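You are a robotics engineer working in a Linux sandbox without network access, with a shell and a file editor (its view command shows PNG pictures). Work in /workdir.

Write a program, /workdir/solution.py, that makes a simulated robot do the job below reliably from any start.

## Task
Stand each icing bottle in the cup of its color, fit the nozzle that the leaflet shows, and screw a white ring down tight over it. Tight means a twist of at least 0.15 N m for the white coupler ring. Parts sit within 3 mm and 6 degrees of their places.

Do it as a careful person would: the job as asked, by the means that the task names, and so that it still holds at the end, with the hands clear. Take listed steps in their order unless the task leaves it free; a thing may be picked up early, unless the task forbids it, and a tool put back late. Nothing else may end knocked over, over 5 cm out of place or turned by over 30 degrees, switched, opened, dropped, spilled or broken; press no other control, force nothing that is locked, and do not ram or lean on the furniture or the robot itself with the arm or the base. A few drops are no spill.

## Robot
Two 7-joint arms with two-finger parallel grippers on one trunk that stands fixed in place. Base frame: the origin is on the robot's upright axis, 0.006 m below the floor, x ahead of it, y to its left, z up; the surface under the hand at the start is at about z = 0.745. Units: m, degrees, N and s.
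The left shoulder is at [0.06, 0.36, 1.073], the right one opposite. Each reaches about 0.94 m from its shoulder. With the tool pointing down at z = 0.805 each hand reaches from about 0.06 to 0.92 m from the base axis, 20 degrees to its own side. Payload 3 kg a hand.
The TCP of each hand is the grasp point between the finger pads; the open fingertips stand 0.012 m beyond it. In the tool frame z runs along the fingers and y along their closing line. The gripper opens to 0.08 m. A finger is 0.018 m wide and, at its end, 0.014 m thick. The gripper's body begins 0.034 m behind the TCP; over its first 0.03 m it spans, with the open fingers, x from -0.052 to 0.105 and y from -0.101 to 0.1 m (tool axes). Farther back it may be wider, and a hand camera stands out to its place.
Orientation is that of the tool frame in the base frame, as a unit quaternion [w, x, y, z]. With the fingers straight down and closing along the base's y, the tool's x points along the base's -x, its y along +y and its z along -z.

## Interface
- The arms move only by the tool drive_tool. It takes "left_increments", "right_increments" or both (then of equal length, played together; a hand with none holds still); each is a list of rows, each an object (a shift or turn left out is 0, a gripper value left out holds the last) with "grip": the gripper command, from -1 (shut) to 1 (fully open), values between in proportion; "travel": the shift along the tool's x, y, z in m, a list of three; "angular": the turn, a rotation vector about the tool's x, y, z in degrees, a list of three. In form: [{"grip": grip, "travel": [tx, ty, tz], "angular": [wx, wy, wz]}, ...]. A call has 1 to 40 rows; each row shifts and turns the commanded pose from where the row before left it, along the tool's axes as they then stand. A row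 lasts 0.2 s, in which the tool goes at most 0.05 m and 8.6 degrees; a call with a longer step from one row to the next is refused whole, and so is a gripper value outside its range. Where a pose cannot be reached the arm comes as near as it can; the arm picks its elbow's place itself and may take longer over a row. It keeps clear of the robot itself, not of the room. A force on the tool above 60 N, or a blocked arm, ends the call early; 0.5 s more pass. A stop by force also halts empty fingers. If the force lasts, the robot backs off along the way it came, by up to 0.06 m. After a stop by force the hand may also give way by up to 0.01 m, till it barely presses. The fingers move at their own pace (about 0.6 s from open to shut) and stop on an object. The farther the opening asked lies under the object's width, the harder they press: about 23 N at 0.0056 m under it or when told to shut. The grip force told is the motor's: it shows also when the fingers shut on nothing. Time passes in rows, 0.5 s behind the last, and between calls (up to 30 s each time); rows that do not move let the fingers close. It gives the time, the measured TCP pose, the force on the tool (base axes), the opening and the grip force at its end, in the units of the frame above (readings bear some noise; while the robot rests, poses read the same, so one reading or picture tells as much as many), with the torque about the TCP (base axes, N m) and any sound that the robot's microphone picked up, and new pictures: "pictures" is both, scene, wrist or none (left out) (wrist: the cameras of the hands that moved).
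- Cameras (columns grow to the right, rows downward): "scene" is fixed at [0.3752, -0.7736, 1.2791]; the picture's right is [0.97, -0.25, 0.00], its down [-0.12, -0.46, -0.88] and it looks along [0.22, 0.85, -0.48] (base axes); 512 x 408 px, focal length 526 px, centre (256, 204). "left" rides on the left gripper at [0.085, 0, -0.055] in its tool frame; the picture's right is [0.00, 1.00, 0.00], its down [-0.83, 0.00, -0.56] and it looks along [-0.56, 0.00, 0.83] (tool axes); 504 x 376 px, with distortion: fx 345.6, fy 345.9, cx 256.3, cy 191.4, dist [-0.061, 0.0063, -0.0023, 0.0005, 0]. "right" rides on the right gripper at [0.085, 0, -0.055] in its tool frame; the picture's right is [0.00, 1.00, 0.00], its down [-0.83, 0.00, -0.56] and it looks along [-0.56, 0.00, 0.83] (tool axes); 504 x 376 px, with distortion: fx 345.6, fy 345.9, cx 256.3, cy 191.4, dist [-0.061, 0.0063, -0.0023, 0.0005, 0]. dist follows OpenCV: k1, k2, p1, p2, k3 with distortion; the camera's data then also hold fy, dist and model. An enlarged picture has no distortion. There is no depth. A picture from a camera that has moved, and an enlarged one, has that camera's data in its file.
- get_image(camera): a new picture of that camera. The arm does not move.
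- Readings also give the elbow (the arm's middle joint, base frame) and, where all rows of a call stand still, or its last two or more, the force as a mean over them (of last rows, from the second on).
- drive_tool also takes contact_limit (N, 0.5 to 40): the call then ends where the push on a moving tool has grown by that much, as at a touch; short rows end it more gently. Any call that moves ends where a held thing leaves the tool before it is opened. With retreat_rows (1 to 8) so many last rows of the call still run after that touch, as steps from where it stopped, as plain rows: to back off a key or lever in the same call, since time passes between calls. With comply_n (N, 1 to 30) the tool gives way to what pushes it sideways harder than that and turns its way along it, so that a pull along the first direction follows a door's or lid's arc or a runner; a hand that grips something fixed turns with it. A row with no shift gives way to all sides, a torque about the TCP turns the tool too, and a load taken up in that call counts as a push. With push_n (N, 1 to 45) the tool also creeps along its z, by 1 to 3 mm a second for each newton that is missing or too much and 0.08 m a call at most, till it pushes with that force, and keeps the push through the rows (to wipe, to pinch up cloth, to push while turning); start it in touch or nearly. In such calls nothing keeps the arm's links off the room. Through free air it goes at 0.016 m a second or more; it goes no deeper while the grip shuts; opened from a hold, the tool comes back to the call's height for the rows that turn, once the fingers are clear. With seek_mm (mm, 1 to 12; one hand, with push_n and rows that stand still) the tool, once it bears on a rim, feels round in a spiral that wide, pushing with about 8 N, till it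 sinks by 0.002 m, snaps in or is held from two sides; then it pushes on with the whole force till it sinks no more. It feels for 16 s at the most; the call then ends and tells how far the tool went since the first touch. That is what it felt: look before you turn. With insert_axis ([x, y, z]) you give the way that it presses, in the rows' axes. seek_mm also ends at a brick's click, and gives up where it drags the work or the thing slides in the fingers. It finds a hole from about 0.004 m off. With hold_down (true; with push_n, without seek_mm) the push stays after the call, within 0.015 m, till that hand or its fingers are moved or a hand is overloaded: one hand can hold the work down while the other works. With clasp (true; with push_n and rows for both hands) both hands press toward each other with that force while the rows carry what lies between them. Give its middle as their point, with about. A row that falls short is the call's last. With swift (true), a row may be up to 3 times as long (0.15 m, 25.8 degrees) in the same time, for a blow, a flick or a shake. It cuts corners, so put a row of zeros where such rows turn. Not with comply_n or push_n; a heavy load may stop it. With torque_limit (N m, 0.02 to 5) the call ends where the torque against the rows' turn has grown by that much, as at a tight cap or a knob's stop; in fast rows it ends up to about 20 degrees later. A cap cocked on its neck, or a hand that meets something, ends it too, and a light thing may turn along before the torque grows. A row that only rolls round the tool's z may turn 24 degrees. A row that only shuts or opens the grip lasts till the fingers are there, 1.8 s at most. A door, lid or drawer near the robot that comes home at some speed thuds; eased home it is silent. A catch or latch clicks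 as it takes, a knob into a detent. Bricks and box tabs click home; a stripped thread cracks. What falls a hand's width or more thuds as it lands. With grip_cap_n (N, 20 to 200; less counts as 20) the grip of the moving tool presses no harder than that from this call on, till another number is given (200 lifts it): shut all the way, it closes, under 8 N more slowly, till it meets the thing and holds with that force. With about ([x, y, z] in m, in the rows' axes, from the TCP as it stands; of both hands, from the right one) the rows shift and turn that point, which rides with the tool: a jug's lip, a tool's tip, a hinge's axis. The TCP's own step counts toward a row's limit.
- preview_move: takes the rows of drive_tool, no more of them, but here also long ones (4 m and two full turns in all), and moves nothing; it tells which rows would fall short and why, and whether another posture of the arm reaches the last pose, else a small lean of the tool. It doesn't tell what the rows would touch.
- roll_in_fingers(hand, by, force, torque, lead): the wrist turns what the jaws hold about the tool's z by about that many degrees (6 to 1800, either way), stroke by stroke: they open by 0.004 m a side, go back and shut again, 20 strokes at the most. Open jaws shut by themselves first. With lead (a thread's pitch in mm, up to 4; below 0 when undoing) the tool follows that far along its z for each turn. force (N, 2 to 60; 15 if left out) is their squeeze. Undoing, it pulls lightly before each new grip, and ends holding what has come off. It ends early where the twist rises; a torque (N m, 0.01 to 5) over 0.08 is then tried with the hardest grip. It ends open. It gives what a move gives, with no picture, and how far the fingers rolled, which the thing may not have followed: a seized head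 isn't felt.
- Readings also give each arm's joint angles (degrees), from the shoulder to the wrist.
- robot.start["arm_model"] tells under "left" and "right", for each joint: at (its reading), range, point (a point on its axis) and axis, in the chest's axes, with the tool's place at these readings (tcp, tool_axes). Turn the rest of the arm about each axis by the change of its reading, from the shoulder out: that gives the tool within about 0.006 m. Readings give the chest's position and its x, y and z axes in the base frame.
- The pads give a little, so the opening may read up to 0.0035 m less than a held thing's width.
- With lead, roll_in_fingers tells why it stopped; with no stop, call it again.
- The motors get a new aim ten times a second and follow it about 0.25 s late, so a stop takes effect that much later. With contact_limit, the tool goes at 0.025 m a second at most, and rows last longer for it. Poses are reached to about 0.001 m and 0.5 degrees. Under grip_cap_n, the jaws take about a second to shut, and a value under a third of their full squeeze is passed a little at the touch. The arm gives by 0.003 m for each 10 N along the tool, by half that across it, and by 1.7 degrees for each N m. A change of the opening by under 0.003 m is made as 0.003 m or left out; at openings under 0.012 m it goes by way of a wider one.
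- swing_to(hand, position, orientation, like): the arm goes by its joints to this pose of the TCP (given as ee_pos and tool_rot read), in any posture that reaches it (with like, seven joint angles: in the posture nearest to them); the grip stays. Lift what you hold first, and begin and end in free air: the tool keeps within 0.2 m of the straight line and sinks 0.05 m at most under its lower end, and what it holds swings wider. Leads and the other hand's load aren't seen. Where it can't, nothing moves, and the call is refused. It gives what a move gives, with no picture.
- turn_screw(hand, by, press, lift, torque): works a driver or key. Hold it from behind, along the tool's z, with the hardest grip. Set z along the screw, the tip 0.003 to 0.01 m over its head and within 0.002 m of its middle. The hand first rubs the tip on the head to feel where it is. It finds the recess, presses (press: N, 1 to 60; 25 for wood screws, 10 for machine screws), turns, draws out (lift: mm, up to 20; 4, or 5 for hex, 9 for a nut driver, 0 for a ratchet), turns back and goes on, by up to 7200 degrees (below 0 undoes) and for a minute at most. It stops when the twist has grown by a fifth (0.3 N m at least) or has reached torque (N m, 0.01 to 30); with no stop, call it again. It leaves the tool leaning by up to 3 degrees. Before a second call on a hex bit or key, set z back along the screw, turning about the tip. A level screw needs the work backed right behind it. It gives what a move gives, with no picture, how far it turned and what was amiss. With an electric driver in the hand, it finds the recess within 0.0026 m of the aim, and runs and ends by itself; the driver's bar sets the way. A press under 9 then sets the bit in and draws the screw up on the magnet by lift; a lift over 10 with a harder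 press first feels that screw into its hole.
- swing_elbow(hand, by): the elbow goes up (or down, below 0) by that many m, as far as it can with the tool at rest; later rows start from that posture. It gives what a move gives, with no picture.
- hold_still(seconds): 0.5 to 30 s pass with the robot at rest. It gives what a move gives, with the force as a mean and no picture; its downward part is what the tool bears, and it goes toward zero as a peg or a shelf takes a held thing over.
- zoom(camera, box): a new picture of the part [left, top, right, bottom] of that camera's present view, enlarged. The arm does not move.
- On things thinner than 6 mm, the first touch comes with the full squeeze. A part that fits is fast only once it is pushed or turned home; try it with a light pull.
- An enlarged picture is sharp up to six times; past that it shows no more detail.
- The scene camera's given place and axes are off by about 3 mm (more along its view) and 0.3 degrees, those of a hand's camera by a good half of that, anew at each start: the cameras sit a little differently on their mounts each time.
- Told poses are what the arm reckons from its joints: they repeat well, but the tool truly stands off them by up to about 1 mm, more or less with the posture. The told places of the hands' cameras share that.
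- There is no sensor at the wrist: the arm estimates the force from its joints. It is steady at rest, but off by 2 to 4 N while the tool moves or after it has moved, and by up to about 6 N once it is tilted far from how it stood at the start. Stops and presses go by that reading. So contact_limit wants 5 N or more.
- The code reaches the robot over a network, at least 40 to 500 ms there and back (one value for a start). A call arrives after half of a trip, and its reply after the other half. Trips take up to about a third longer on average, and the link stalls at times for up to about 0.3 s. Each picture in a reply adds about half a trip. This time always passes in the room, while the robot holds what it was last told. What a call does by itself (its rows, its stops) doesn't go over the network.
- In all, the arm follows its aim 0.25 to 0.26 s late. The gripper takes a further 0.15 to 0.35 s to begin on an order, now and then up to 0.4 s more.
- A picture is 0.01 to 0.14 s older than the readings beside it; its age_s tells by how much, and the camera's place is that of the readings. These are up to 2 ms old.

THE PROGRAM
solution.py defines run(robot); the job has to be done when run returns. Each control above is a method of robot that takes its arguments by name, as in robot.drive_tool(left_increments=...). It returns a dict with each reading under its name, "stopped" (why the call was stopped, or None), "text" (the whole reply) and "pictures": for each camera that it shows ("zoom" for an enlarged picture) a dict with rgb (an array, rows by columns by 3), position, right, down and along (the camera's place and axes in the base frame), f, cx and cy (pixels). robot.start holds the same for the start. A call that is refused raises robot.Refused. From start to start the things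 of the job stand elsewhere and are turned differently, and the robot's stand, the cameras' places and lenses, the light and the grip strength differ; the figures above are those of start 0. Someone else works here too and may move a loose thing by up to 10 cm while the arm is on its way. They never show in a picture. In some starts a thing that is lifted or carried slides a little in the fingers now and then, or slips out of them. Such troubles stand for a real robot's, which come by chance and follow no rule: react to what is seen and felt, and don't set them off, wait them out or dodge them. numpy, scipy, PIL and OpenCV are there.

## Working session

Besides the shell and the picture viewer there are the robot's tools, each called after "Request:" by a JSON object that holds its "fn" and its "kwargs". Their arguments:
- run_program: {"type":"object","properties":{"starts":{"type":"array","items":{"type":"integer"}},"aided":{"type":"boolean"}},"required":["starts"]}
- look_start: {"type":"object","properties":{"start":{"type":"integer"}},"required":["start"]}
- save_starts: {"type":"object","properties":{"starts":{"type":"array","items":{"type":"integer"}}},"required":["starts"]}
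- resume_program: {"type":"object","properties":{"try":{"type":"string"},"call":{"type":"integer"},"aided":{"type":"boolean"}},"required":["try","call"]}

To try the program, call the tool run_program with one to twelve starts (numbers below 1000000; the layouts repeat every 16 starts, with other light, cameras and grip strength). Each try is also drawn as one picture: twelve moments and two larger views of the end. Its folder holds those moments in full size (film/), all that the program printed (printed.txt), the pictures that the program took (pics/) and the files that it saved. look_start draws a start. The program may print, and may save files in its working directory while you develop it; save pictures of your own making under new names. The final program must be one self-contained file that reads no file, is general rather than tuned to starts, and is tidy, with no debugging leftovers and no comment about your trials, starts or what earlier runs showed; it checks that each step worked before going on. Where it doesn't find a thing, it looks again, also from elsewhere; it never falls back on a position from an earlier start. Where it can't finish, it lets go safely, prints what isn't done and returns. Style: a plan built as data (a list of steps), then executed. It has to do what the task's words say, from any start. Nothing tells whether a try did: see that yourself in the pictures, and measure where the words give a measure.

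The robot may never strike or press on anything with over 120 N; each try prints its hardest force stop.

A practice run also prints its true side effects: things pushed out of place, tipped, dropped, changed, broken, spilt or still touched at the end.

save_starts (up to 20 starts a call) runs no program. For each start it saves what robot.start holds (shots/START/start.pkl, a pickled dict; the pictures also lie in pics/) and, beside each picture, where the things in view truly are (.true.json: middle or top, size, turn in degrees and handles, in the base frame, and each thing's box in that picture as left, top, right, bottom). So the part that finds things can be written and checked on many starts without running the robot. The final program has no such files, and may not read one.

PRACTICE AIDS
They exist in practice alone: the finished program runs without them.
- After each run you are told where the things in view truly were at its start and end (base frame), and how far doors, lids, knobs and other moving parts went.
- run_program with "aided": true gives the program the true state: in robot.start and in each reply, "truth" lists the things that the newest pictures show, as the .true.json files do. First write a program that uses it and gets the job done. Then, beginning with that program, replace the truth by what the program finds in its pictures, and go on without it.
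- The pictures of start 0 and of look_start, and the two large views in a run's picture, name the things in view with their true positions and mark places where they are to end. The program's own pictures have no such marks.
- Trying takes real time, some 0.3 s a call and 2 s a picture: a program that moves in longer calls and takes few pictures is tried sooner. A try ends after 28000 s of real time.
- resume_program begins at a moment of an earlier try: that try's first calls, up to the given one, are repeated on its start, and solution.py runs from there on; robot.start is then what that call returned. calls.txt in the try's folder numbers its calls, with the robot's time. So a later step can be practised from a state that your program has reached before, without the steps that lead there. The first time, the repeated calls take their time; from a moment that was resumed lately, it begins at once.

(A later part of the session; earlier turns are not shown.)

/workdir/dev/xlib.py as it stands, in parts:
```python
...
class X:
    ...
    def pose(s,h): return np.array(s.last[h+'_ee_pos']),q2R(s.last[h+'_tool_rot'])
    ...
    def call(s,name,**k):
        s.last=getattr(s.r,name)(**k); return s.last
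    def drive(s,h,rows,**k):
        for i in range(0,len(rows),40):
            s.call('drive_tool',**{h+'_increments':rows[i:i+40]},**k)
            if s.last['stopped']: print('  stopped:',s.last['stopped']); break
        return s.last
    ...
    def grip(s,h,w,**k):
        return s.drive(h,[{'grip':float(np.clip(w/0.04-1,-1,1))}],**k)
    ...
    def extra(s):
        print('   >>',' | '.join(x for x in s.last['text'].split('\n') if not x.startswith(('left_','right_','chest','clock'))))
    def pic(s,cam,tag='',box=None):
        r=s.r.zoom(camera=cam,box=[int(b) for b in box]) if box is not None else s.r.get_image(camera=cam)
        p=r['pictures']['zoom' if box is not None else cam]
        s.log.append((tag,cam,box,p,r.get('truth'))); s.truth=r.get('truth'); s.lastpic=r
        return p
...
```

```bash
cd /workdir && cat > dev/e6.py <<'E'
def run(robot):
    x=X(robot); Z=0.7453; h='right'; cup=np.array([0.655,0.0275])
    def st(tag):
        l=x.last; R=x.pose(h)[1]
        print(tag,l['clock'],l[h+'_ee_pos'],'yaw %.0f'%np.degrees(np.arctan2(-R[1,0],-R[0,0])),l[h+'_contact_force'],l[h+'_ft_torque'],l[h+'_gripper_width'],(l['stopped'] or '')[:90])
        x.pic('scene',tag,[260,170,320,240]); print('      ',[(t['name'][:3],t['centre'][2],t['yaw'],t['tilt']) for t in x.truth if np.hypot(*(np.array(t['centre'][:2])-cup))<0.02])
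    def turn(a,step=15,**k):
        n=int(np.ceil(abs(a)/step)); x.drive(h,[{'angular':[0,0,a/n]}]*n,**k)
    st('0')
    turn(90,push_n=10); st('p10'); x.extra()
    for P in (20,30):
        x.grip(h,0.056); turn(-330,24); x.grip(h,0); st('regrip')
        for i in range(5):
            turn(60,push_n=P); st('p%d'%P)
E
cat dev/xlib.py dev/e6.py > solution.py
```

```text
(no output)
```

Request:
{"fn": "resume_program", "kwargs": {"try": "009_start64", "call": 37, "aided": true}}

```text
start 64: the program ran to its end; ended at 98 s after 31 calls; force stops 1, the hardest at 60 N; side effects: ib ring1 is still touched; ib nozzle1 is still touched; picture: runs/010_start64/film.png
truly, at the start (base frame, m): pink icing bottle middle [0.73, 0.175, 0.786], turned -68.0 degrees; gold star nozzle middle [0.519, -0.066, 0.765], turned 117.0 degrees; yellow icing bottle middle [0.641, 0.297, 0.786], turned -24.0 degrees; silver round nozzle middle [0.619, -0.281, 0.765], turned -99.0 degrees; green icing bottle middle [0.538, 0.212, 0.786], turned -22.0 degrees; blue ribbon nozzle middle [0.562, 0.07, 0.765], turned 121.0 degrees; white coupler ring middle [0.749, 0.105, 0.753], turned 13.0 degrees; white coupler ring middle [0.66, -0.172, 0.753], turned -121.0 degrees; white coupler ring middle [0.705, -0.313, 0.753], turned -53.0 degrees; nozzle peg board middle [0.772, -0.211, 0.754], turned -84.0 degrees
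truly, at the end (base frame, m): pink icing bottle middle [0.73, 0.175, 0.786], turned -68.0 degrees; gold star nozzle middle [0.519, -0.066, 0.765], turned 117.0 degrees; yellow icing bottle middle [0.658, 0.029, 0.791], turned -71.0 degrees; silver round nozzle middle [0.661, 0.029, 0.843], turned -101.0 degrees; green icing bottle middle [0.538, 0.212, 0.786], turned -22.0 degrees; blue ribbon nozzle middle [0.562, 0.07, 0.765], turned 121.0 degrees; white coupler ring middle [0.749, 0.105, 0.753], turned 13.0 degrees; white coupler ring middle [0.659, 0.029, 0.823], turned -78.0 degrees; white coupler ring middle [0.705, -0.313, 0.753], turned -53.0 degrees; nozzle peg board middle [0.772, -0.211, 0.754], turned -84.0 degrees; leaflet middle [0.906, 0.178, 0.88], turned -79.0 degrees
.6557, 0.0278, 0.8382] yaw -90 [-0.2, -0.5, 9.6] [-0.02, 0.16, 0.08] 0.0392 
       [('yel', 0.79, -28.0, 0), ('sil', 0.843, -105.0, 0), ('whi', 0.827, 150.0, 0)]
   >> right joints allow a turn about the tool's z of: [20.0, -360.0]
regrip 70.0 [0.6543, 0.0275, 0.8328] yaw -120 [-0.8, 0.7, 0.3] [-0.01, -0.03, -0.18] 0.0392 
       [('yel', 0.791, -27.0, 1), ('sil', 0.843, -104.0, 1), ('whi', 0.827, 150.0, 1)]
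p20 72.0 [0.6559, 0.0277, 0.8318] yaw -180 [-5.2, -3.8, 20.6] [-0.17, -0.06, -0.04] 0.0392 
       [('yel', 0.79, -28.0, 0), ('sil', 0.843, -105.0, 0), ('whi', 0.827, 91.0, 0)]
p20 73.8 [0.6563, 0.0285, 0.8306] yaw 120 [-2.9, -2.4, 17.1] [0.13, -0.08, 0.03] 0.0392 
       [('yel', 0.79, -30.0, 0), ('sil', 0.843, -107.0, 0), ('whi', 0.826, 31.0, 0)]
p20 75.7 [0.6568, 0.0286, 0.83] yaw 60 [-1.5, -1.1, 19.4] [-0.08, 0.07, 0.2] 0.0392 
       [('yel', 0.79, -30.0, 0), ('sil', 0.843, -107.0, 0), ('whi', 0.825, -29.0, 0)]
p20 77.6 [0.6567, 0.0283, 0.8293] yaw 0 [-3.0, -0.6, 20.2] [-0.07, 0.09, 0.1] 0.0392 
       [('yel', 0.79, -30.0, 0), ('sil', 0.843, -107.0, 0), ('whi', 0.825, -89.0, 0)]
p20 79.5 [0.6566, 0.0281, 0.8288] yaw -60 [-3.2, -2.8, 20.8] [-0.14, 0.25, 0.23] 0.0392 
       [('yel', 0.79, -30.0, 0), ('sil', 0.843, -107.0, 0), ('whi', 0.825, -149.0, 0)]
  stopped: stopped in row 14 (right hand): the force on the tool passed its limit at 60 N (the readings are from after the stop); the commanded pose is now the measured one
regrip 87.8 [0.6565, 0.03, 0.8286] yaw -93 [0.0, 1.4, 4.0] [-0.06, -0.03, 0.05] 0.0382 
       [('yel', 0.79, -22.0, 0), ('sil', 0.843, 29.0, 0), ('whi', 0.825, -141.0, 0)]
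p30 89.7 [0.6588, 0.0298, 0.8285] yaw -153 [-2.8, -5.5, 29.8] [0.16, 0.18, 0.29] 0.0382 
       [('yel', 0.79, -30.0, 0), ('sil', 0.842, -5.0, 0), ('whi', 0.824, 160.0, 0)]
p30 91.6 [0.6583, 0.0274, 0.8284] yaw 147 [-6.4, -10.4, 29.3] [-0.24, 0.26, 0.6] 0.0382 
       [('yel', 0.79, -59.0, 0), ('sil', 0.842, -41.0, 0), ('whi', 0.824, 101.0, 0)]
p30 93.5 [0.6577, 0.0276, 0.8292] yaw 87 [-10.0, -12.5, 31.6] [-0.22, 0.31, 0.01] 0.0384 
       [('yel', 0.791, -61.0, 2), ('sil', 0.843, -51.0, 2), ('whi', 0.824, 41.0, 2)]
p30 95.4 [0.6585, 0.0303, 0.8296] yaw 27 [-6.5, -4.8, 29.4] [0.02, 0.05, 0.29] 0.0382 
       [('yel', 0.791, -69.0, 3), ('sil', 0.844, -87.0, 3), ('whi', 0.824, -18.0, 3)]
p30 97.3 [0.6585, 0.0292, 0.8293] yaw -33 [-6.5, -6.4, 29.3] [-0.56, -0.14, 0.4] 0.0382 
       [('yel', 0.791, -71.0, 2), ('sil', 0.843, -101.0, 2), ('whi', 0.823, -78.0, 2)]
```

```bash
cd /workdir && R=$(ls -d runs/* | tail -1); head -9 $R/printed.txt
```

```text
0 60.2 [0.6552, 0.0276, 0.8389] yaw -0 [0.3, 1.1, 2.0] [-0.09, -0.08, -0.03] 0.0392 stopped in row 22 (right hand): the force on the tool changed by as much as was asked; the
       [('yel', 0.79, -23.0, 0), ('sil', 0.843, -100.0, 0), ('whi', 0.828, -121.0, 0)]
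p10 62.5 [0.6557, 0.0278, 0.8382] yaw -90 [-0.2, -0.5, 9.6] [-0.02, 0.16, 0.08] 0.0392 
       [('yel', 0.79, -28.0, 0), ('sil', 0.843, -105.0, 0), ('whi', 0.827, 150.0, 0)]
   >> right joints allow a turn about the tool's z of: [20.0, -360.0]
regrip 70.0 [0.6543, 0.0275, 0.8328] yaw -120 [-0.8, 0.7, 0.3] [-0.01, -0.03, -0.18] 0.0392 
       [('yel', 0.791, -27.0, 1), ('sil', 0.843, -104.0, 1), ('whi', 0.827, 150.0, 1)]
p20 72.0 [0.6559, 0.0277, 0.8318] yaw -180 [-5.2, -3.8, 20.6] [-0.17, -0.06, -0.04] 0.0392 
       [('yel', 0.79, -28.0, 0), ('sil', 0.843, -105.0, 0), ('whi', 0.827, 91.0, 0)]
```

```bash
cd /workdir && cat > dev/e6.py <<'E'
def run(robot):
    x=X(robot); Z=0.7453; h='right'; cup=np.array([0.655,0.0275])
    def st(tag):
        l=x.last; R=x.pose(h)[1]
        print(tag,l['clock'],l[h+'_ee_pos'],'j7',l[h+'_joint angles'][6],l[h+'_contact_force'],l[h+'_ft_torque'],l[h+'_gripper_width'],(l['stopped'] or '')[:90],[(t['name'][:1],t['centre'][2],int(t['yaw']),t['tilt']) for t in l.get('truth',[]) if np.hypot(*(np.array(t['centre'][:2])-cup))<0.02])
    def turn(a,step=15,dz=0,**k):
        n=int(np.ceil(abs(a)/step)); x.drive(h,[{'angular':[0,0,a/n],'travel':[0,0,dz/n]}]*n,**k)
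    def down(d,**k): x.drive(h,[{'travel':[0,0,d/2]}]*2,**k)
    st('0')
    down(0.003); st('d3')
    turn(90,dz=0.0007); st('t'); down(-0.003); st('up')
    for P in (0.006,0.006,0.006):
        x.grip(h,0.056); st('open'); turn(-330,24); x.grip(h,0); st('regrip'); down(P); st('press')
        for i in range(11):
            turn(30,dz=0.00024); st('  t')
        down(-P); st('up')
    print('.'*3000)
E
cat dev/xlib.py dev/e6.py | sed "s/print('.'\*3000)/print(' '*3000)/" > solution.py
```

```text
(no output)
```

Request:
{"fn": "resume_program", "kwargs": {"try": "009_start64", "call": 37, "aided": true}}

```text
start 64: the program ran to its end; ended at 130 s after 51 calls; force stops 0; side effects: ib ring1 is still touched; picture: runs/011_start64/film.png
truly, at the start (base frame, m): pink icing bottle middle [0.73, 0.175, 0.786], turned -68.0 degrees; gold star nozzle middle [0.519, -0.066, 0.765], turned 117.0 degrees; yellow icing bottle middle [0.641, 0.297, 0.786], turned -24.0 degrees; silver round nozzle middle [0.619, -0.281, 0.765], turned -99.0 degrees; green icing bottle middle [0.538, 0.212, 0.786], turned -22.0 degrees; blue ribbon nozzle middle [0.562, 0.07, 0.765], turned 121.0 degrees; white coupler ring middle [0.749, 0.105, 0.753], turned 13.0 degrees; white coupler ring middle [0.66, -0.172, 0.753], turned -121.0 degrees; white coupler ring middle [0.705, -0.313, 0.753], turned -53.0 degrees; nozzle peg board middle [0.772, -0.211, 0.754], turned -84.0 degrees
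truly, at the end (base frame, m): pink icing bottle middle [0.73, 0.175, 0.786], turned -68.0 degrees; gold star nozzle middle [0.519, -0.066, 0.765], turned 117.0 degrees; yellow icing bottle middle [0.656, 0.028, 0.79], turned -173.0 degrees; silver round nozzle middle [0.656, 0.028, 0.843], turned 111.0 degrees; green icing bottle middle [0.538, 0.212, 0.786], turned -22.0 degrees; blue ribbon nozzle middle [0.562, 0.07, 0.765], turned 121.0 degrees; white coupler ring middle [0.749, 0.105, 0.753], turned 13.0 degrees; white coupler ring middle [0.655, 0.028, 0.82], turned -117.0 degrees; white coupler ring middle [0.705, -0.313, 0.753], turned -53.0 degrees; nozzle peg board middle [0.772, -0.211, 0.754], turned -84.0 degrees; leaflet middle [0.906, 0.178, 0.88], turned -79.0 degrees
```

```bash
cd /workdir && R=$(ls -d runs/* | tail -1); cat $R/printed.txt | tr -d ",'" | tr -s ' '
```

```text
0 60.2 [0.6552 0.0276 0.8389] j7 34.5 [0.3 1.1 2.0] [-0.09 -0.08 -0.03] 0.0392 stopped in row 22 (right hand): the force on the tool changed by as much as was asked; the [(y 0.79 -23 0) (s 0.843 -100 0) (w 0.828 -121 0)]
d3 61.4 [0.6553 0.0276 0.8388] j7 34.6 [0.7 -0.2 6.6] [-0.13 -0.06 0.0] 0.0392 [(y 0.79 -23 0) (s 0.843 -100 0) (w 0.828 -121 0)]
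t 63.3 [0.6558 0.0279 0.8381] j7 115.8 [0.3 1.2 4.8] [-0.09 -0.16 -0.01] 0.0392 [(y 0.79 -25 0) (s 0.843 -102 0) (w 0.827 149 0)]
up 64.5 [0.6552 0.0276 0.8382] j7 115.8 [2.0 2.3 0.0] [-0.01 -0.29 0.03] 0.0392 [(y 0.79 -25 1) (s 0.843 -102 1) (w 0.827 150 1)]
open 65.9 [0.6543 0.0274 0.8386] j7 115.5 [-0.7 1.3 1.3] [-0.07 -0.01 0.01] 0.056 [(y 0.79 -25 0) (s 0.843 -102 0) (w 0.827 149 0)]
regrip 71.2 [0.6545 0.0276 0.8384] j7 -185.2 [-0.5 1.0 0.3] [0.07 -0.16 0.03] 0.0392 [(y 0.791 -24 1) (s 0.843 -100 1) (w 0.827 150 1)]
press 72.4 [0.6552 0.0279 0.8383] j7 -185.4 [-1.4 -1.0 10.8] [0.09 -0.08 0.02] 0.0392 [(y 0.79 -24 0) (s 0.843 -100 0) (w 0.827 150 1)]
 t 73.5 [0.6551 0.0276 0.8378] j7 -157.7 [-0.8 -0.6 11.1] [0.28 0.06 0.04] 0.0392 [(y 0.79 -24 0) (s 0.843 -100 0) (w 0.827 120 0)]
 t 74.6 [0.6551 0.028 0.8376] j7 -129.7 [0.6 1.4 9.6] [0.21 -0.03 -0.04] 0.0392 [(y 0.79 -24 0) (s 0.843 -101 0) (w 0.826 90 0)]
 t 75.8 [0.6552 0.0284 0.8374] j7 -102.0 [0.9 0.2 10.3] [0.05 0.21 0.17] 0.0392 [(y 0.79 -24 0) (s 0.843 -101 0) (w 0.826 60 0)]
 t 76.9 [0.6554 0.0286 0.837] j7 -74.8 [0.5 -0.5 10.7] [-0.09 0.22 0.18] 0.0392 [(y 0.79 -24 0) (s 0.843 -101 0) (w 0.826 30 0)]
 t 78.0 [0.6558 0.0283 0.8368] j7 -47.6 [0.9 3.0 9.5] [-0.14 -0.23 -0.02] 0.0392 [(y 0.79 -25 0) (s 0.843 -102 0) (w 0.826 0 0)]
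 t 79.2 [0.6564 0.0283 0.8368] j7 -20.5 [0.4 -1.1 9.2] [-0.06 -0.2 0.11] 0.0392 [(y 0.79 -26 0) (s 0.843 -102 0) (w 0.825 -30 0)]
 t 80.4 [0.6563 0.0281 0.8366] j7 6.8 [2.1 0.9 8.2] [-0.34 -0.15 -0.01] 0.0392 [(y 0.79 -27 0) (s 0.843 -103 0) (w 0.825 -60 0)]
 t 81.6 [0.6562 0.0277 0.8362] j7 33.7 [1.3 0.5 10.1] [-0.31 -0.02 0.02] 0.0392 [(y 0.79 -27 0) (s 0.843 -103 0) (w 0.825 -90 0)]
 t 82.7 [0.656 0.0273 0.836] j7 61.1 [1.1 1.8 9.8] [-0.24 -0.08 -0.02] 0.0392 [(y 0.79 -27 0) (s 0.843 -103 0) (w 0.825 -120 0)]
 t 83.8 [0.6558 0.0272 0.8358] j7 87.8 [0.2 0.3 9.2] [-0.39 0.17 -0.15] 0.0392 [(y 0.79 -27 0) (s 0.843 -103 0) (w 0.825 -149 0)]
 t 85.0 [0.656 0.0274 0.8354] j7 114.8 [-1.9 -1.1 9.4] [-0.13 0.0 0.11] 0.0392 [(y 0.79 -27 0) (s 0.843 -103 0) (w 0.824 -180 0)]
up 86.2 [0.6553 0.0276 0.8357] j7 115.0 [0.8 1.2 1.0] [-0.12 -0.27 0.11] 0.0392 [(y 0.79 -27 0) (s 0.843 -104 0) (w 0.824 -180 0)]
open 87.5 [0.6542 0.0279 0.8356] j7 114.9 [-0.6 1.4 0.1] [-0.11 -0.14 0.21] 0.056 [(y 0.79 -27 0) (s 0.843 -103 0) (w 0.824 -180 0)]
regrip 92.8 [0.6545 0.0273 0.8361] j7 -185.3 [1.9 0.1 -0.3] [-0.05 -0.16 -0.05] 0.0392 [(y 0.79 -27 1) (s 0.843 -103 1) (w 0.825 -180 0)]
press 94.1 [0.6551 0.0275 0.836] j7 -185.5 [-1.1 -2.8 10.7] [-0.06 0.02 -0.04] 0.0392 [(y 0.79 -27 0) (s 0.843 -103 0) (w 0.824 -180 0)]
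 t 95.3 [0.6548 0.028 0.8358] j7 -157.5 [-0.5 -2.9 11.2] [-0.07 -0.27 0.12] 0.0392 [(y 0.79 -28 0) (s 0.843 -104 0) (w 0.824 151 0)]
 t 96.5 [0.6545 0.0282 0.8354] j7 -130.0 [-1.3 -0.7 11.3] [-0.32 0.01 0.04] 0.0392 [(y 0.79 -28 0) (s 0.843 -104 0) (w 0.824 121 0)]
 t 97.6 [0.6546 0.0288 0.8354] j7 -102.4 [0.1 -1.1 10.7] [-0.04 0.07 0.17] 0.0392 [(y 0.79 -28 0) (s 0.843 -104 0) (w 0.824 91 0)]
 t 98.8 [0.6549 0.0291 0.8352] j7 -74.9 [1.5 1.0 10.0] [-0.07 0.19 0.24] 0.0392 [(y 0.79 -28 0) (s 0.843 -104 0) (w 0.823 60 0)]
 t 100.0 [0.6553 0.0288 0.8348] j7 -48.0 [1.3 0.0 10.0] [-0.01 0.03 0.05] 0.0392 [(y 0.79 -29 0) (s 0.843 -105 0) (w 0.823 31 0)]
 t 101.1 [0.6561 0.0284 0.8345] j7 -20.9 [3.5 1.5 10.0] [0.02 0.1 -0.03] 0.0392 [(y 0.79 -30 0) (s 0.843 -106 0) (w 0.823 1 0)]
 t 102.2 [0.6566 0.0281 0.8342] j7 6.4 [2.4 -1.1 9.9] [0.14 -0.16 0.07] 0.0392 [(y 0.79 -31 0) (s 0.843 -107 0) (w 0.823 -29 0)]
 t 103.4 [0.6567 0.0273 0.834] j7 33.3 [2.8 -1.1 10.8] [-0.12 -0.16 0.22] 0.0392 [(y 0.79 -31 0) (s 0.843 -107 0) (w 0.822 -59 0)]
 t 104.5 [0.6564 0.0268 0.8338] j7 60.4 [3.5 -0.1 8.2] [0.02 -0.01 0.07] 0.0392 [(y 0.79 -31 0) (s 0.843 -107 0) (w 0.822 -89 0)]
 t 105.6 [0.6559 0.0273 0.8337] j7 87.6 [2.8 -1.7 8.2] [-0.18 -0.03 0.08] 0.0392 [(y 0.79 -31 0) (s 0.843 -107 0) (w 0.822 -119 0)]
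 t 106.8 [0.6558 0.0272 0.8333] j7 114.3 [-0.6 -3.2 9.7] [0.02 0.21 0.03] 0.0392 [(y 0.79 -31 0) (s 0.843 -107 0) (w 0.822 -149 0)]
up 107.9 [0.6554 0.0274 0.8335] j7 114.5 [2.7 -0.6 0.1] [0.06 0.02 -0.01] 0.0392 [(y 0.79 -31 0) (s 0.843 -107 0) (w 0.822 -149 0)]
open 109.2 [0.6544 0.0278 0.8335] j7 114.6 [0.5 0.6 -0.2] [0.1 0.08 0.07] 0.056 [(y 0.79 -31 0) (s 0.843 -107 0) (w 0.822 -149 0)]
regrip 114.7 [0.6548 0.027 0.8338] j7 -185.8 [-0.1 1.5 1.0] [-0.07 0.09 0.12] 0.0392 [(y 0.79 -32 1) (s 0.843 -108 1) (w 0.822 -150 1)]
press 115.8 [0.6553 0.0273 0.8338] j7 -185.9 [-1.2 -1.1 11.8] [-0.07 0.27 0.12] 0.0392 [(y 0.79 -32 1) (s 0.843 -108 1) (w 0.822 -149 1)]
 t 117.0 [0.6547 0.0281 0.8337] j7 -157.8 [-2.0 -1.2 10.2] [0.13 -0.01 0.04] 0.0392 [(y 0.79 -32 1) (s 0.843 -109 1) (w 0.822 -179 1)]
 t 118.2 [0.6547 0.0283 0.8333] j7 -130.0 [-3.0 -1.9 11.3] [-0.11 0.0 0.21] 0.0392 [(y 0.79 -33 0) (s 0.843 -109 0) (w 0.821 151 0)]
 t 119.4 [0.6547 0.029 0.833] j7 -102.4 [-2.3 0.1 10.8] [0.0 0.12 0.09] 0.0392 [(y 0.79 -34 0) (s 0.843 -110 0) (w 0.821 121 0)]
 t 120.5 [0.6554 0.0292 0.833] j7 -74.8 [-0.1 1.9 10.4] [0.1 0.22 -0.05] 0.0392 [(y 0.79 -35 0) (s 0.843 -111 0) (w 0.821 90 0)]
 t 121.7 [0.656 0.0294 0.8326] j7 -47.9 [0.5 2.2 9.7] [0.0 -0.17 -0.01] 0.0392 [(y 0.79 -35 0) (s 0.843 -111 0) (w 0.821 60 0)]
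 t 122.8 [0.6563 0.0289 0.8324] j7 -20.8 [-1.1 1.0 10.0] [0.03 -0.11 0.07] 0.0392 [(y 0.79 -38 0) (s 0.843 -114 0) (w 0.82 30 0)]
 t 123.9 [0.657 0.0276 0.8321] j7 6.1 [1.8 -0.4 10.7] [-0.15 0.11 0.14] 0.0392 [(y 0.79 -60 0) (s 0.843 -136 0) (w 0.82 1 0)]
 t 125.0 [0.6569 0.0273 0.832] j7 33.0 [2.7 1.0 8.0] [0.02 0.08 0.11] 0.0392 [(y 0.79 -89 0) (s 0.843 -165 0) (w 0.82 -29 0)]
 t 126.2 [0.6565 0.027 0.8319] j7 60.1 [1.4 0.8 10.3] [-0.18 0.06 0.16] 0.0392 [(y 0.79 -116 0) (s 0.843 168 0) (w 0.82 -59 0)]
 t 127.3 [0.6562 0.0272 0.8316] j7 87.4 [-0.2 -2.1 11.2] [-0.21 -0.1 0.1] 0.0392 [(y 0.79 -145 0) (s 0.843 139 0) (w 0.82 -88 0)]
 t 128.5 [0.6556 0.027 0.8313] j7 114.3 [0.5 -1.3 9.2] [0.11 -0.06 -0.01] 0.039 [(y 0.79 -173 0) (s 0.843 111 0) (w 0.82 -117 0)]
up 129.6 [0.6556 0.0271 0.8313] j7 114.3 [3.2 1.5 -0.4] [0.16 -0.25 -0.01] 0.039 [(y 0.79 -173 0) (s 0.843 111 0) (w 0.82 -117 0)]
 
```

```bash
cd /workdir && cat > dev/e7.py <<'E'
def run(robot):
    x=X(robot); Z=0.7453; h='right'; cup=np.array([0.655,0.0275])
    def near(): return [t for t in x.last.get('truth',[]) if np.hypot(*(np.array(t['centre'][:2])-cup))<0.02]
    def st(tag):
        l=x.last; R=x.pose(h)[1]
        print(tag,l['clock'],l[h+'_ee_pos'],'j7',l[h+'_joint angles'][6],l[h+'_contact_force'],l[h+'_ft_torque'],l[h+'_gripper_width'],(l['stopped'] or '')[:90],[(t['name'][:1],t['centre'][2],int(t['yaw']),t['tilt']) for t in near()])
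    def turn(a,step=15,dz=0,**k):
        n=int(np.ceil(abs(a)/step)); x.drive(h,[{'angular':[0,0,a/n],'travel':[0,0,dz/n]}]*n,**k)
    def down(d,**k): x.drive(h,[{'travel':[0,0,d/4]}]*4,**k)
    st('0')
    x.grip(h,0.056); st('open'); turn(-330,24); x.grip(h,0); st('regrip')
    D=0
    for P in (0.0,0.006,0.012,0.018,0.024):
        down(P-D); D=P; st('press')
        T=[];A=[];F=[]
        for i in range(12):
            turn(5); T.append(x.last[h+'_ft_torque'][2]); n=near(); A.append(int(n[2]['yaw']-n[0]['yaw'])%360); F.append(x.last[h+'_contact_force'][2])
        st('end'); print('   T',T,np.mean(T).round(3),'F',np.mean(F).round(1),A)
    T=[];A=[]
    for i in range(15):
        turn(-3); T.append(x.last[h+'_ft_torque'][2]); n=near(); A.append(int(n[2]['yaw']-n[0]['yaw'])%360)
    st('undo'); print('   T',T,np.mean(T),A)
    down(-D)
    print(' '*3000)
E
cat dev/xlib.py dev/e7.py > solution.py; tail -1 runs/011_start64/calls.txt
```

```text
88 129.6 s drive_tool
```

Request:
{"fn": "resume_program", "kwargs": {"try": "011_start64", "call": 88, "aided": true}}

```text
start 64: the program ran to its end; ended at 217 s after 84 calls; force stops 1, the hardest at 71 N; side effects: ib ring1 is still touched; picture: runs/012_start64/film.png
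truly, at the start (base frame, m): pink icing bottle middle [0.73, 0.175, 0.786], turned -68.0 degrees; gold star nozzle middle [0.519, -0.066, 0.765], turned 117.0 degrees; yellow icing bottle middle [0.641, 0.297, 0.786], turned -24.0 degrees; silver round nozzle middle [0.619, -0.281, 0.765], turned -99.0 degrees; green icing bottle middle [0.538, 0.212, 0.786], turned -22.0 degrees; blue ribbon nozzle middle [0.562, 0.07, 0.765], turned 121.0 degrees; white coupler ring middle [0.749, 0.105, 0.753], turned 13.0 degrees; white coupler ring middle [0.66, -0.172, 0.753], turned -121.0 degrees; white coupler ring middle [0.705, -0.313, 0.753], turned -53.0 degrees; nozzle peg board middle [0.772, -0.211, 0.754], turned -84.0 degrees
truly, at the end (base frame, m): pink icing bottle middle [0.73, 0.175, 0.786], turned -68.0 degrees; gold star nozzle middle [0.519, -0.066, 0.765], turned 117.0 degrees; yellow icing bottle middle [0.656, 0.028, 0.813], turned -43.0 degrees; silver round nozzle middle [0.656, 0.029, 0.865], turned -119.0 degrees; green icing bottle middle [0.538, 0.212, 0.786], turned -22.0 degrees; blue ribbon nozzle middle [0.562, 0.07, 0.765], turned 121.0 degrees; white coupler ring middle [0.749, 0.105, 0.753], turned 13.0 degrees; white coupler ring middle [0.656, 0.028, 0.843], turned 4.0 degrees; white coupler ring middle [0.705, -0.313, 0.753], turned -53.0 degrees; leaflet middle [0.906, 0.178, 0.88], turned -79.0 degrees; nozzle peg board middle [0.772, -0.211, 0.754], turned -84.0 degrees
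```

```bash
cd /workdir && R=$(ls -d runs/* | tail -1); cat $R/printed.txt | tr -d ",'" | tr -s ' '
```

```text
0 129.6 [0.6558 0.0273 0.8311] j7 114.3 [3.2 1.5 -0.4] [0.16 -0.25 -0.01] 0.039 [(y 0.79 -173 0) (s 0.843 111 0) (w 0.82 -117 0)]
open 130.8 [0.6544 0.0274 0.8322] j7 114.6 [-0.5 0.4 0.3] [0.14 -0.01 0.03] 0.056 [(y 0.79 -173 0) (s 0.843 110 0) (w 0.82 -118 0)]
regrip 136.1 [0.6545 0.027 0.8321] j7 -185.5 [-0.5 0.4 0.6] [-0.1 0.01 0.03] 0.0392 [(y 0.79 -173 0) (s 0.843 111 0) (w 0.82 -118 0)]
press 137.7 [0.6546 0.027 0.8321] j7 -185.5 [-0.4 0.5 0.7] [-0.11 0.01 0.02] 0.0392 [(y 0.79 -173 0) (s 0.843 111 0) (w 0.82 -118 0)]
end 149.0 [0.6542 0.0276 0.832] j7 -130.0 [0.5 0.3 0.0] [-0.03 0.07 0.03] 0.0392 [(y 0.79 127 0) (s 0.843 51 0) (w 0.82 -178 0)]
 T [-0.05 -0.07 -0.04 0.06 0.07 0.07 0.1 0.11 0.11 0.08 0.02 0.03] 0.041 F 0.6 [55 55 55 55 55 55 56 55 55 55 55 55]
press 150.6 [0.6545 0.0278 0.832] j7 -130.0 [-3.5 -2.2 11.6] [-0.12 0.16 0.01] 0.0392 [(y 0.79 127 0) (s 0.843 51 0) (w 0.82 -178 0)]
end 162.0 [0.6563 0.0283 0.8315] j7 -75.4 [-0.9 1.2 10.4] [-0.24 -0.03 0.11] 0.039 [(y 0.79 68 0) (s 0.843 -8 0) (w 0.82 123 0)]
 T [0.04 0.12 -0.08 -0.04 -0.03 0.01 -0.07 0.03 0.05 0.04 0.05 0.11] 0.019 F 10.4 [55 56 56 56 56 55 56 56 56 56 55 55]
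press 163.5 [0.6563 0.0284 0.8315] j7 -75.1 [-4.0 1.0 20.1] [-0.21 0.06 0.02] 0.039 [(y 0.79 68 0) (s 0.843 -8 0) (w 0.82 123 0)]
end 174.8 [0.6567 0.0291 0.8304] j7 -21.1 [-1.2 0.2 18.8] [-0.01 0.14 -0.09] 0.0388 [(y 0.79 14 0) (s 0.843 -62 0) (w 0.82 66 0)]
 T [0.12 0.06 0.16 0.17 0.26 0.38 0.26 0.29 0.16 0.16 0.02 -0.09] 0.162 F 17.8 [55 55 56 55 54 54 54 53 53 53 52 52]
press 176.3 [0.6567 0.0291 0.8303] j7 -21.0 [-1.7 -0.6 27.2] [-0.07 0.25 -0.1] 0.0388 [(y 0.79 14 0) (s 0.843 -62 0) (w 0.82 66 0)]
end 187.9 [0.6585 0.0285 0.8302] j7 32.6 [-0.2 -3.0 26.5] [0.05 0.06 0.27] 0.038 [(y 0.79 -34 0) (s 0.843 -109 0) (w 0.82 13 0)]
 T [0.1 0.13 0.18 0.14 0.2 0.17 0.1 0.04 -0.02 0.18 0.2 0.27] 0.141 F 26.7 [50 47 47 46 47 47 46 47 47 47 47 47]
press 189.5 [0.6585 0.0285 0.8302] j7 32.7 [-3.5 -5.0 35.4] [-0.01 0.15 0.21] 0.038 [(y 0.79 -34 0) (s 0.843 -110 0) (w 0.82 13 0)]
 stopped: stopped in row 1 (right hand): the force on the tool passed its limit at 71 N (the readings are from after the stop); the commanded pose is now the measured one
end 201.1 [0.6584 0.0265 0.8286] j7 83.7 [-3.2 -4.6 4.4] [-0.45 0.27 0.06] 0.0382 [(y 0.79 -88 0) (s 0.843 -164 0) (w 0.82 -41 0)]
 T [0.29 0.2 0.34 -0.08 0.04 0.12 0.06 0.05 0.03 0.02 0.0 0.06] 0.094 F 12.1 [47 46 47 47 47 47 47 47 47 47 47 47]
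undo 215.1 [0.6594 0.0282 0.8287] j7 43.3 [0.2 0.1 3.3] [-0.14 0.1 0.0] 0.0382 [(y 0.79 -43 0) (s 0.843 -119 0) (w 0.82 4 0)]
 T [-0.03 -0.01 -0.02 0.0 0.0 0.0 -0.02 -0.1 -0.18 -0.1 -0.1 -0.1 -0.14 -0.12 0.0] -0.06133333333333333 [47 47 47 47 47 47 47 47 47 47 47 47 46 47 47]
 
```

```bash
cd /workdir && cat > dev/e7.py <<'E'
def run(robot):
    x=X(robot); Z=0.7453; h='right'; cup=np.array([0.655,0.0275])
    def near(): return [t for t in x.last.get('truth',[]) if np.hypot(*(np.array(t['centre'][:2])-cup))<0.02]
    def st(tag):
        l=x.last; R=x.pose(h)[1]
        print(tag,l['clock'],l[h+'_ee_pos'],'j7',l[h+'_joint angles'][6],l[h+'_contact_force'],l[h+'_ft_torque'],l[h+'_gripper_width'],(l['stopped'] or '')[:90],[(t['name'][:1],t['centre'][2],int(t['yaw']),t['tilt']) for t in near()])
    def turn(a,step=15,dz=0,**k):
        n=int(np.ceil(abs(a)/step)); x.drive(h,[{'angular':[0,0,a/n],'travel':[0,0,dz/n]}]*n,**k)
    def down(d,n=4,**k): x.drive(h,[{'travel':[0,0,d/n]}]*n,**k)
    st('0')
    x.grip(h,0.056); st('open'); down(-0.013); turn(-330,24); x.grip(h,0.028); st('regrip')
    down(0.01,contact_limit=5); st('touch')
    D=0
    for P in (0.004,0.012,0.018,0.024,0.028):
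        down(P-D); D=P; st('press')
        T=[];A=[];F=[]
        for i in range(4):
            turn(15,4); t0=x.last[h+'_ft_torque'][2]; n=near(); A.append(int(n[2]['yaw']-n[0]['yaw'])%360); F.append(x.last[h+'_contact_force'][2])
            ts=[t0]
            for k in range(2):
                turn(-1); ts.append(x.last[h+'_ft_torque'][2])
            T.append(ts)
        st('end'); print('   T',T,'F',np.mean(F).round(1),A)
    x.call('hold_still',seconds=1); st('hold')
    down(-D-0.002); st('up')
    print(' '*3000)
E
cat dev/xlib.py dev/e7.py > solution.py
```

```text
(no output)
```

Request:
{"fn": "resume_program", "kwargs": {"try": "011_start64", "call": 88, "aided": true}}

```text
start 64: the program ran to its end; ended at 219 s after 72 calls; force stops 0; side effects: none; picture: runs/013_start64/film.png
truly, at the start (base frame, m): pink icing bottle middle [0.73, 0.175, 0.786], turned -68.0 degrees; gold star nozzle middle [0.519, -0.066, 0.765], turned 117.0 degrees; yellow icing bottle middle [0.641, 0.297, 0.786], turned -24.0 degrees; silver round nozzle middle [0.619, -0.281, 0.765], turned -99.0 degrees; green icing bottle middle [0.538, 0.212, 0.786], turned -22.0 degrees; blue ribbon nozzle middle [0.562, 0.07, 0.765], turned 121.0 degrees; white coupler ring middle [0.749, 0.105, 0.753], turned 13.0 degrees; white coupler ring middle [0.66, -0.172, 0.753], turned -121.0 degrees; white coupler ring middle [0.705, -0.313, 0.753], turned -53.0 degrees; nozzle peg board middle [0.772, -0.211, 0.754], turned -84.0 degrees
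truly, at the end (base frame, m): pink icing bottle middle [0.73, 0.175, 0.786], turned -68.0 degrees; gold star nozzle middle [0.519, -0.066, 0.765], turned 117.0 degrees; yellow icing bottle middle [0.656, 0.028, 0.79], turned 129.0 degrees; silver round nozzle middle [0.656, 0.028, 0.843], turned -32.0 degrees; green icing bottle middle [0.538, 0.212, 0.786], turned -22.0 degrees; blue ribbon nozzle middle [0.562, 0.07, 0.765], turned 121.0 degrees; white coupler ring middle [0.749, 0.105, 0.753], turned 13.0 degrees; white coupler ring middle [0.656, 0.028, 0.82], turned 177.0 degrees; white coupler ring middle [0.705, -0.313, 0.753], turned -53.0 degrees; nozzle peg board middle [0.772, -0.211, 0.754], turned -84.0 degrees; leaflet middle [0.906, 0.178, 0.88], turned -79.0 degrees
```

```bash
cd /workdir && R=$(ls -d runs/* | tail -1); cat $R/printed.txt | tr -d ",'" | tr -s ' '
```

```text
0 129.6 [0.6558 0.0273 0.8311] j7 114.3 [3.2 1.5 -0.4] [0.16 -0.25 -0.01] 0.039 [(y 0.79 -173 0) (s 0.843 111 0) (w 0.82 -117 0)]
open 130.8 [0.6544 0.0274 0.8322] j7 114.6 [-0.5 0.4 0.3] [0.14 -0.01 0.03] 0.056 [(y 0.79 -173 0) (s 0.843 110 0) (w 0.82 -118 0)]
regrip 137.2 [0.6542 0.0273 0.8445] j7 -185.9 [-1.2 0.9 0.1] [0.08 -0.07 0.06] 0.028 [(y 0.79 -173 0) (s 0.843 110 0) (w 0.82 -118 0)]
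 stopped: stopped in row 4 (right hand): the force on the tool changed by as much as was asked; the commanded pose now lies on the rows line as far along as the tool got
touch 138.8 [0.6543 0.0272 0.8404] j7 -185.8 [-0.7 0.8 1.2] [-0.06 -0.02 0.14] 0.028 stopped in row 4 (right hand): the force on the tool changed by as much as was asked; the [(y 0.79 -173 0) (s 0.843 110 0) (w 0.82 -118 0)]
press 140.3 [0.6544 0.0273 0.8403] j7 -185.9 [-2.9 -1.2 8.6] [-0.05 0.11 0.15] 0.028 [(y 0.79 -173 0) (s 0.843 110 0) (w 0.82 -118 0)]
end 154.2 [0.6557 0.0275 0.8402] j7 -137.6 [0.7 -1.4 6.7] [0.02 0.04 0.1] 0.028 [(y 0.79 178 0) (s 0.843 102 0) (w 0.82 -126 0)]
 T [[0.13 0.12 0.13] [0.14 0.09 0.08] [0.01 -0.01 -0.02] [0.23 0.1 0.1]] F 7.6 [56 56 56 55]
press 155.8 [0.6557 0.0275 0.8401] j7 -137.6 [-3.9 -4.0 20.6] [0.0 0.14 0.11] 0.028 [(y 0.79 178 0) (s 0.843 102 0) (w 0.82 -126 0)]
end 169.5 [0.659 0.025 0.8406] j7 -89.9 [3.1 -5.9 19.8] [-0.05 0.1 -0.03] 0.0282 [(y 0.79 161 1) (s 0.843 85 1) (w 0.82 -152 1)]
 T [[0.14 -0.04 -0.16] [0.13 -0.06 -0.18] [0.09 -0.09 -0.07] [0.08 0.0 -0.03]] F 20.2 [50 49 49 47]
press 171.0 [0.6596 0.0246 0.8402] j7 -90.0 [-0.9 -10.1 30.4] [-0.06 0.23 -0.01] 0.0282 [(y 0.79 162 0) (s 0.843 85 0) (w 0.82 -152 0)]
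end 184.8 [0.6583 0.0261 0.8403] j7 -42.9 [-3.9 -7.0 28.9] [-0.15 0.35 -0.2] 0.0284 [(y 0.79 157 0) (s 0.843 40 0) (w 0.82 -156 0)]
 T [[0.11 0.08 0.09] [0.1 0.02 -0.04] [0.19 0.02 -0.01] [0.08 -0.07 -0.2]] F 30.4 [47 47 47 47]
press 186.4 [0.6584 0.0261 0.8402] j7 -43.0 [-7.9 -10.9 39.7] [-0.17 0.48 -0.11] 0.0284 [(y 0.79 157 0) (s 0.843 41 0) (w 0.82 -156 0)]
end 200.4 [0.6601 0.0282 0.8401] j7 4.1 [-0.3 -4.6 38.1] [-0.02 0.38 -0.22] 0.028 [(y 0.79 152 0) (s 0.843 -8 0) (w 0.82 -161 0)]
 T [[0.26 0.08 0.05] [0.17 0.02 -0.07] [0.35 0.09 -0.08] [0.18 0.01 -0.22]] F 39.0 [47 46 47 47]
press 201.9 [0.6601 0.0282 0.8401] j7 4.0 [-3.8 -7.3 45.1] [-0.05 0.45 -0.14] 0.028 [(y 0.79 152 0) (s 0.843 -8 0) (w 0.82 -161 0)]
end 215.6 [0.6624 0.0261 0.84] j7 51.3 [0.1 -9.4 46.0] [-0.4 0.48 -0.08] 0.0284 [(y 0.79 130 0) (s 0.843 -32 0) (w 0.82 177 0)]
 T [[0.46 0.1 -0.06] [0.47 0.03 -0.18] [0.42 0.16 -0.15] [0.49 0.03 -0.08]] F 45.1 [47 47 46 46]
hold 217.3 [0.6625 0.0261 0.84] j7 51.1 [1.6 -7.6 45.4] [-0.4 0.48 -0.1] 0.0284 [(y 0.79 130 0) (s 0.843 -31 0) (w 0.82 177 0)]
up 218.9 [0.6539 0.0276 0.8418] j7 50.7 [0.7 1.5 0.4] [-0.1 0.15 0.0] 0.028 [(y 0.79 129 0) (s 0.843 -32 0) (w 0.82 177 0)]
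 
```

```bash
cd /workdir && cat > dev/scr.py <<'E'
class Scr:
    def __init__(s,x,h,cup): s.x=x; s.h=h; s.cup=np.array(cup); s.off=np.zeros(3); s.c=x.pose(h)[0]
    def near(s): return [t for t in s.x.last.get('truth',[]) if np.hypot(*(np.array(t['centre'][:2])-s.cup))<0.02]
    def rel(s): n=s.near(); return int(n[2]['yaw']-n[0]['yaw'])%360
    def F(s): return np.array(s.x.last[s.h+'_contact_force'])
    def T(s): return s.x.last[s.h+'_ft_torque'][2]
    def st(s,tag):
        l=s.x.last; h=s.h
        print(tag,l['clock'],l[h+'_ee_pos'],'j7',l[h+'_joint angles'][6],l[h+'_contact_force'],l[h+'_ft_torque'],l[h+'_gripper_width'],(l['stopped'] or '')[:90],[(t['name'][:1],t['centre'][2],int(t['yaw']),t['tilt']) for t in s.near()],'rel',s.rel(),'off',(s.off*1e3).round(1))
    def turn(s,a,step=15,dz=0,**k):
        n=int(np.ceil(abs(a)/step)); s.x.drive(s.h,[{'angular':[0,0,a/n],'travel':[0,0,dz/n]}]*n,**k)
    def shift(s,d,n=2):
        d=np.array(d); R=s.x.pose(s.h)[1]; s.x.drive(s.h,[{'travel':(R.T@d/n).tolist()}]*n); s.off=s.off+d
    def press(s,P,it=3):
        for i in range(it):
            F=s.F(); p=s.x.pose(s.h)[0]; dF=P-F[2]
            rad=p[:2]-[0.06,-0.36 if s.h=='right' else 0.36]; rad/=np.linalg.norm(rad)
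            if i and abs(dF)<2 and np.linalg.norm(F[:2])<3: break
            s.shift(np.r_[-rad*dF*0.00013+F[:2]*0.0002+0.7*(s.c-p)[:2],-dF*0.00052],2 if abs(dF)<12 else 4)
    def relax(s): s.shift(-s.off,3)
E
cat > dev/e8.py <<'E'
def run(robot):
    x=X(robot); h='right'; s=Scr(x,h,[0.655,0.0275])
    s.st('0'); s.press(8); s.turn(90,dz=0.0007); s.relax()
    for k in range(3):
        x.grip(h,0.056); s.turn(-330,24); x.grip(h,0); s.press(10); s.turn(330,24,dz=0.0026 if k<2 else 0.0013); s.st('run'); s.relax()
    x.grip(h,0.056); s.turn(-250,24); x.grip(h,0); s.st('ready')
    def probe(sign,a=25):
        s.turn(sign*a,6); t0=s.T(); r=s.rel(); return t0,r
    for P in (10,15,20,25,30):
        s.press(P); a=probe(1); s.st('fwd%d'%P); s.relax(); print('   unload dT',round(a[0]-s.T(),2))
    for P in (10,15,20,25,30,35):
        s.press(P); a=probe(-1,15); s.st('back%d'%P)
    s.press(45); a=probe(1,100); s.st('fwd45'); s.relax(); print('   unload dT',round(a[0]-s.T(),2))
    for P in (10,15,20,25,30,35,40,45):
        s.press(P); a=probe(-1,15); s.st('back%d'%P)
    s.relax()
    print(' '*3000)
E
cat dev/xlib.py dev/scr.py dev/e8.py > solution.py
```

```text
(no output)
```

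Request:
{"fn": "resume_program", "kwargs": {"try": "009_start48", "call": 37, "aided": true}}

```text
start 48: the program ran to its end; ended at 169 s after 84 calls; force stops 0; side effects: ib ring1 is still touched; ib nozzle1 is still touched; picture: runs/014_start48/film.png
truly, at the start (base frame, m): pink icing bottle middle [0.73, 0.175, 0.786], turned -68.0 degrees; gold star nozzle middle [0.519, -0.066, 0.765], turned 117.0 degrees; yellow icing bottle middle [0.641, 0.297, 0.786], turned -24.0 degrees; silver round nozzle middle [0.619, -0.281, 0.765], turned -99.0 degrees; green icing bottle middle [0.538, 0.212, 0.786], turned -22.0 degrees; blue ribbon nozzle middle [0.562, 0.07, 0.765], turned 121.0 degrees; white coupler ring middle [0.749, 0.105, 0.753], turned 13.0 degrees; white coupler ring middle [0.66, -0.172, 0.753], turned -121.0 degrees; white coupler ring middle [0.705, -0.313, 0.753], turned -53.0 degrees; nozzle peg board middle [0.772, -0.211, 0.754], turned -84.0 degrees; leaflet middle [0.906, 0.178, 0.88], turned -79.0 degrees
truly, at the end (base frame, m): pink icing bottle middle [0.73, 0.175, 0.786], turned -68.0 degrees; gold star nozzle middle [0.519, -0.066, 0.765], turned 117.0 degrees; yellow icing bottle middle [0.656, 0.029, 0.792], turned 168.0 degrees; silver round nozzle middle [0.656, 0.03, 0.844], turned 84.0 degrees; green icing bottle middle [0.538, 0.212, 0.786], turned -22.0 degrees; blue ribbon nozzle middle [0.562, 0.07, 0.765], turned 121.0 degrees; white coupler ring middle [0.749, 0.105, 0.753], turned 13.0 degrees; white coupler ring middle [0.656, 0.029, 0.822], turned -140.0 degrees; white coupler ring middle [0.705, -0.313, 0.753], turned -53.0 degrees; nozzle peg board middle [0.772, -0.211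, 0.754], turned -84.0 degrees; leaflet middle [0.906, 0.178, 0.88], turned -79.0 degrees
```

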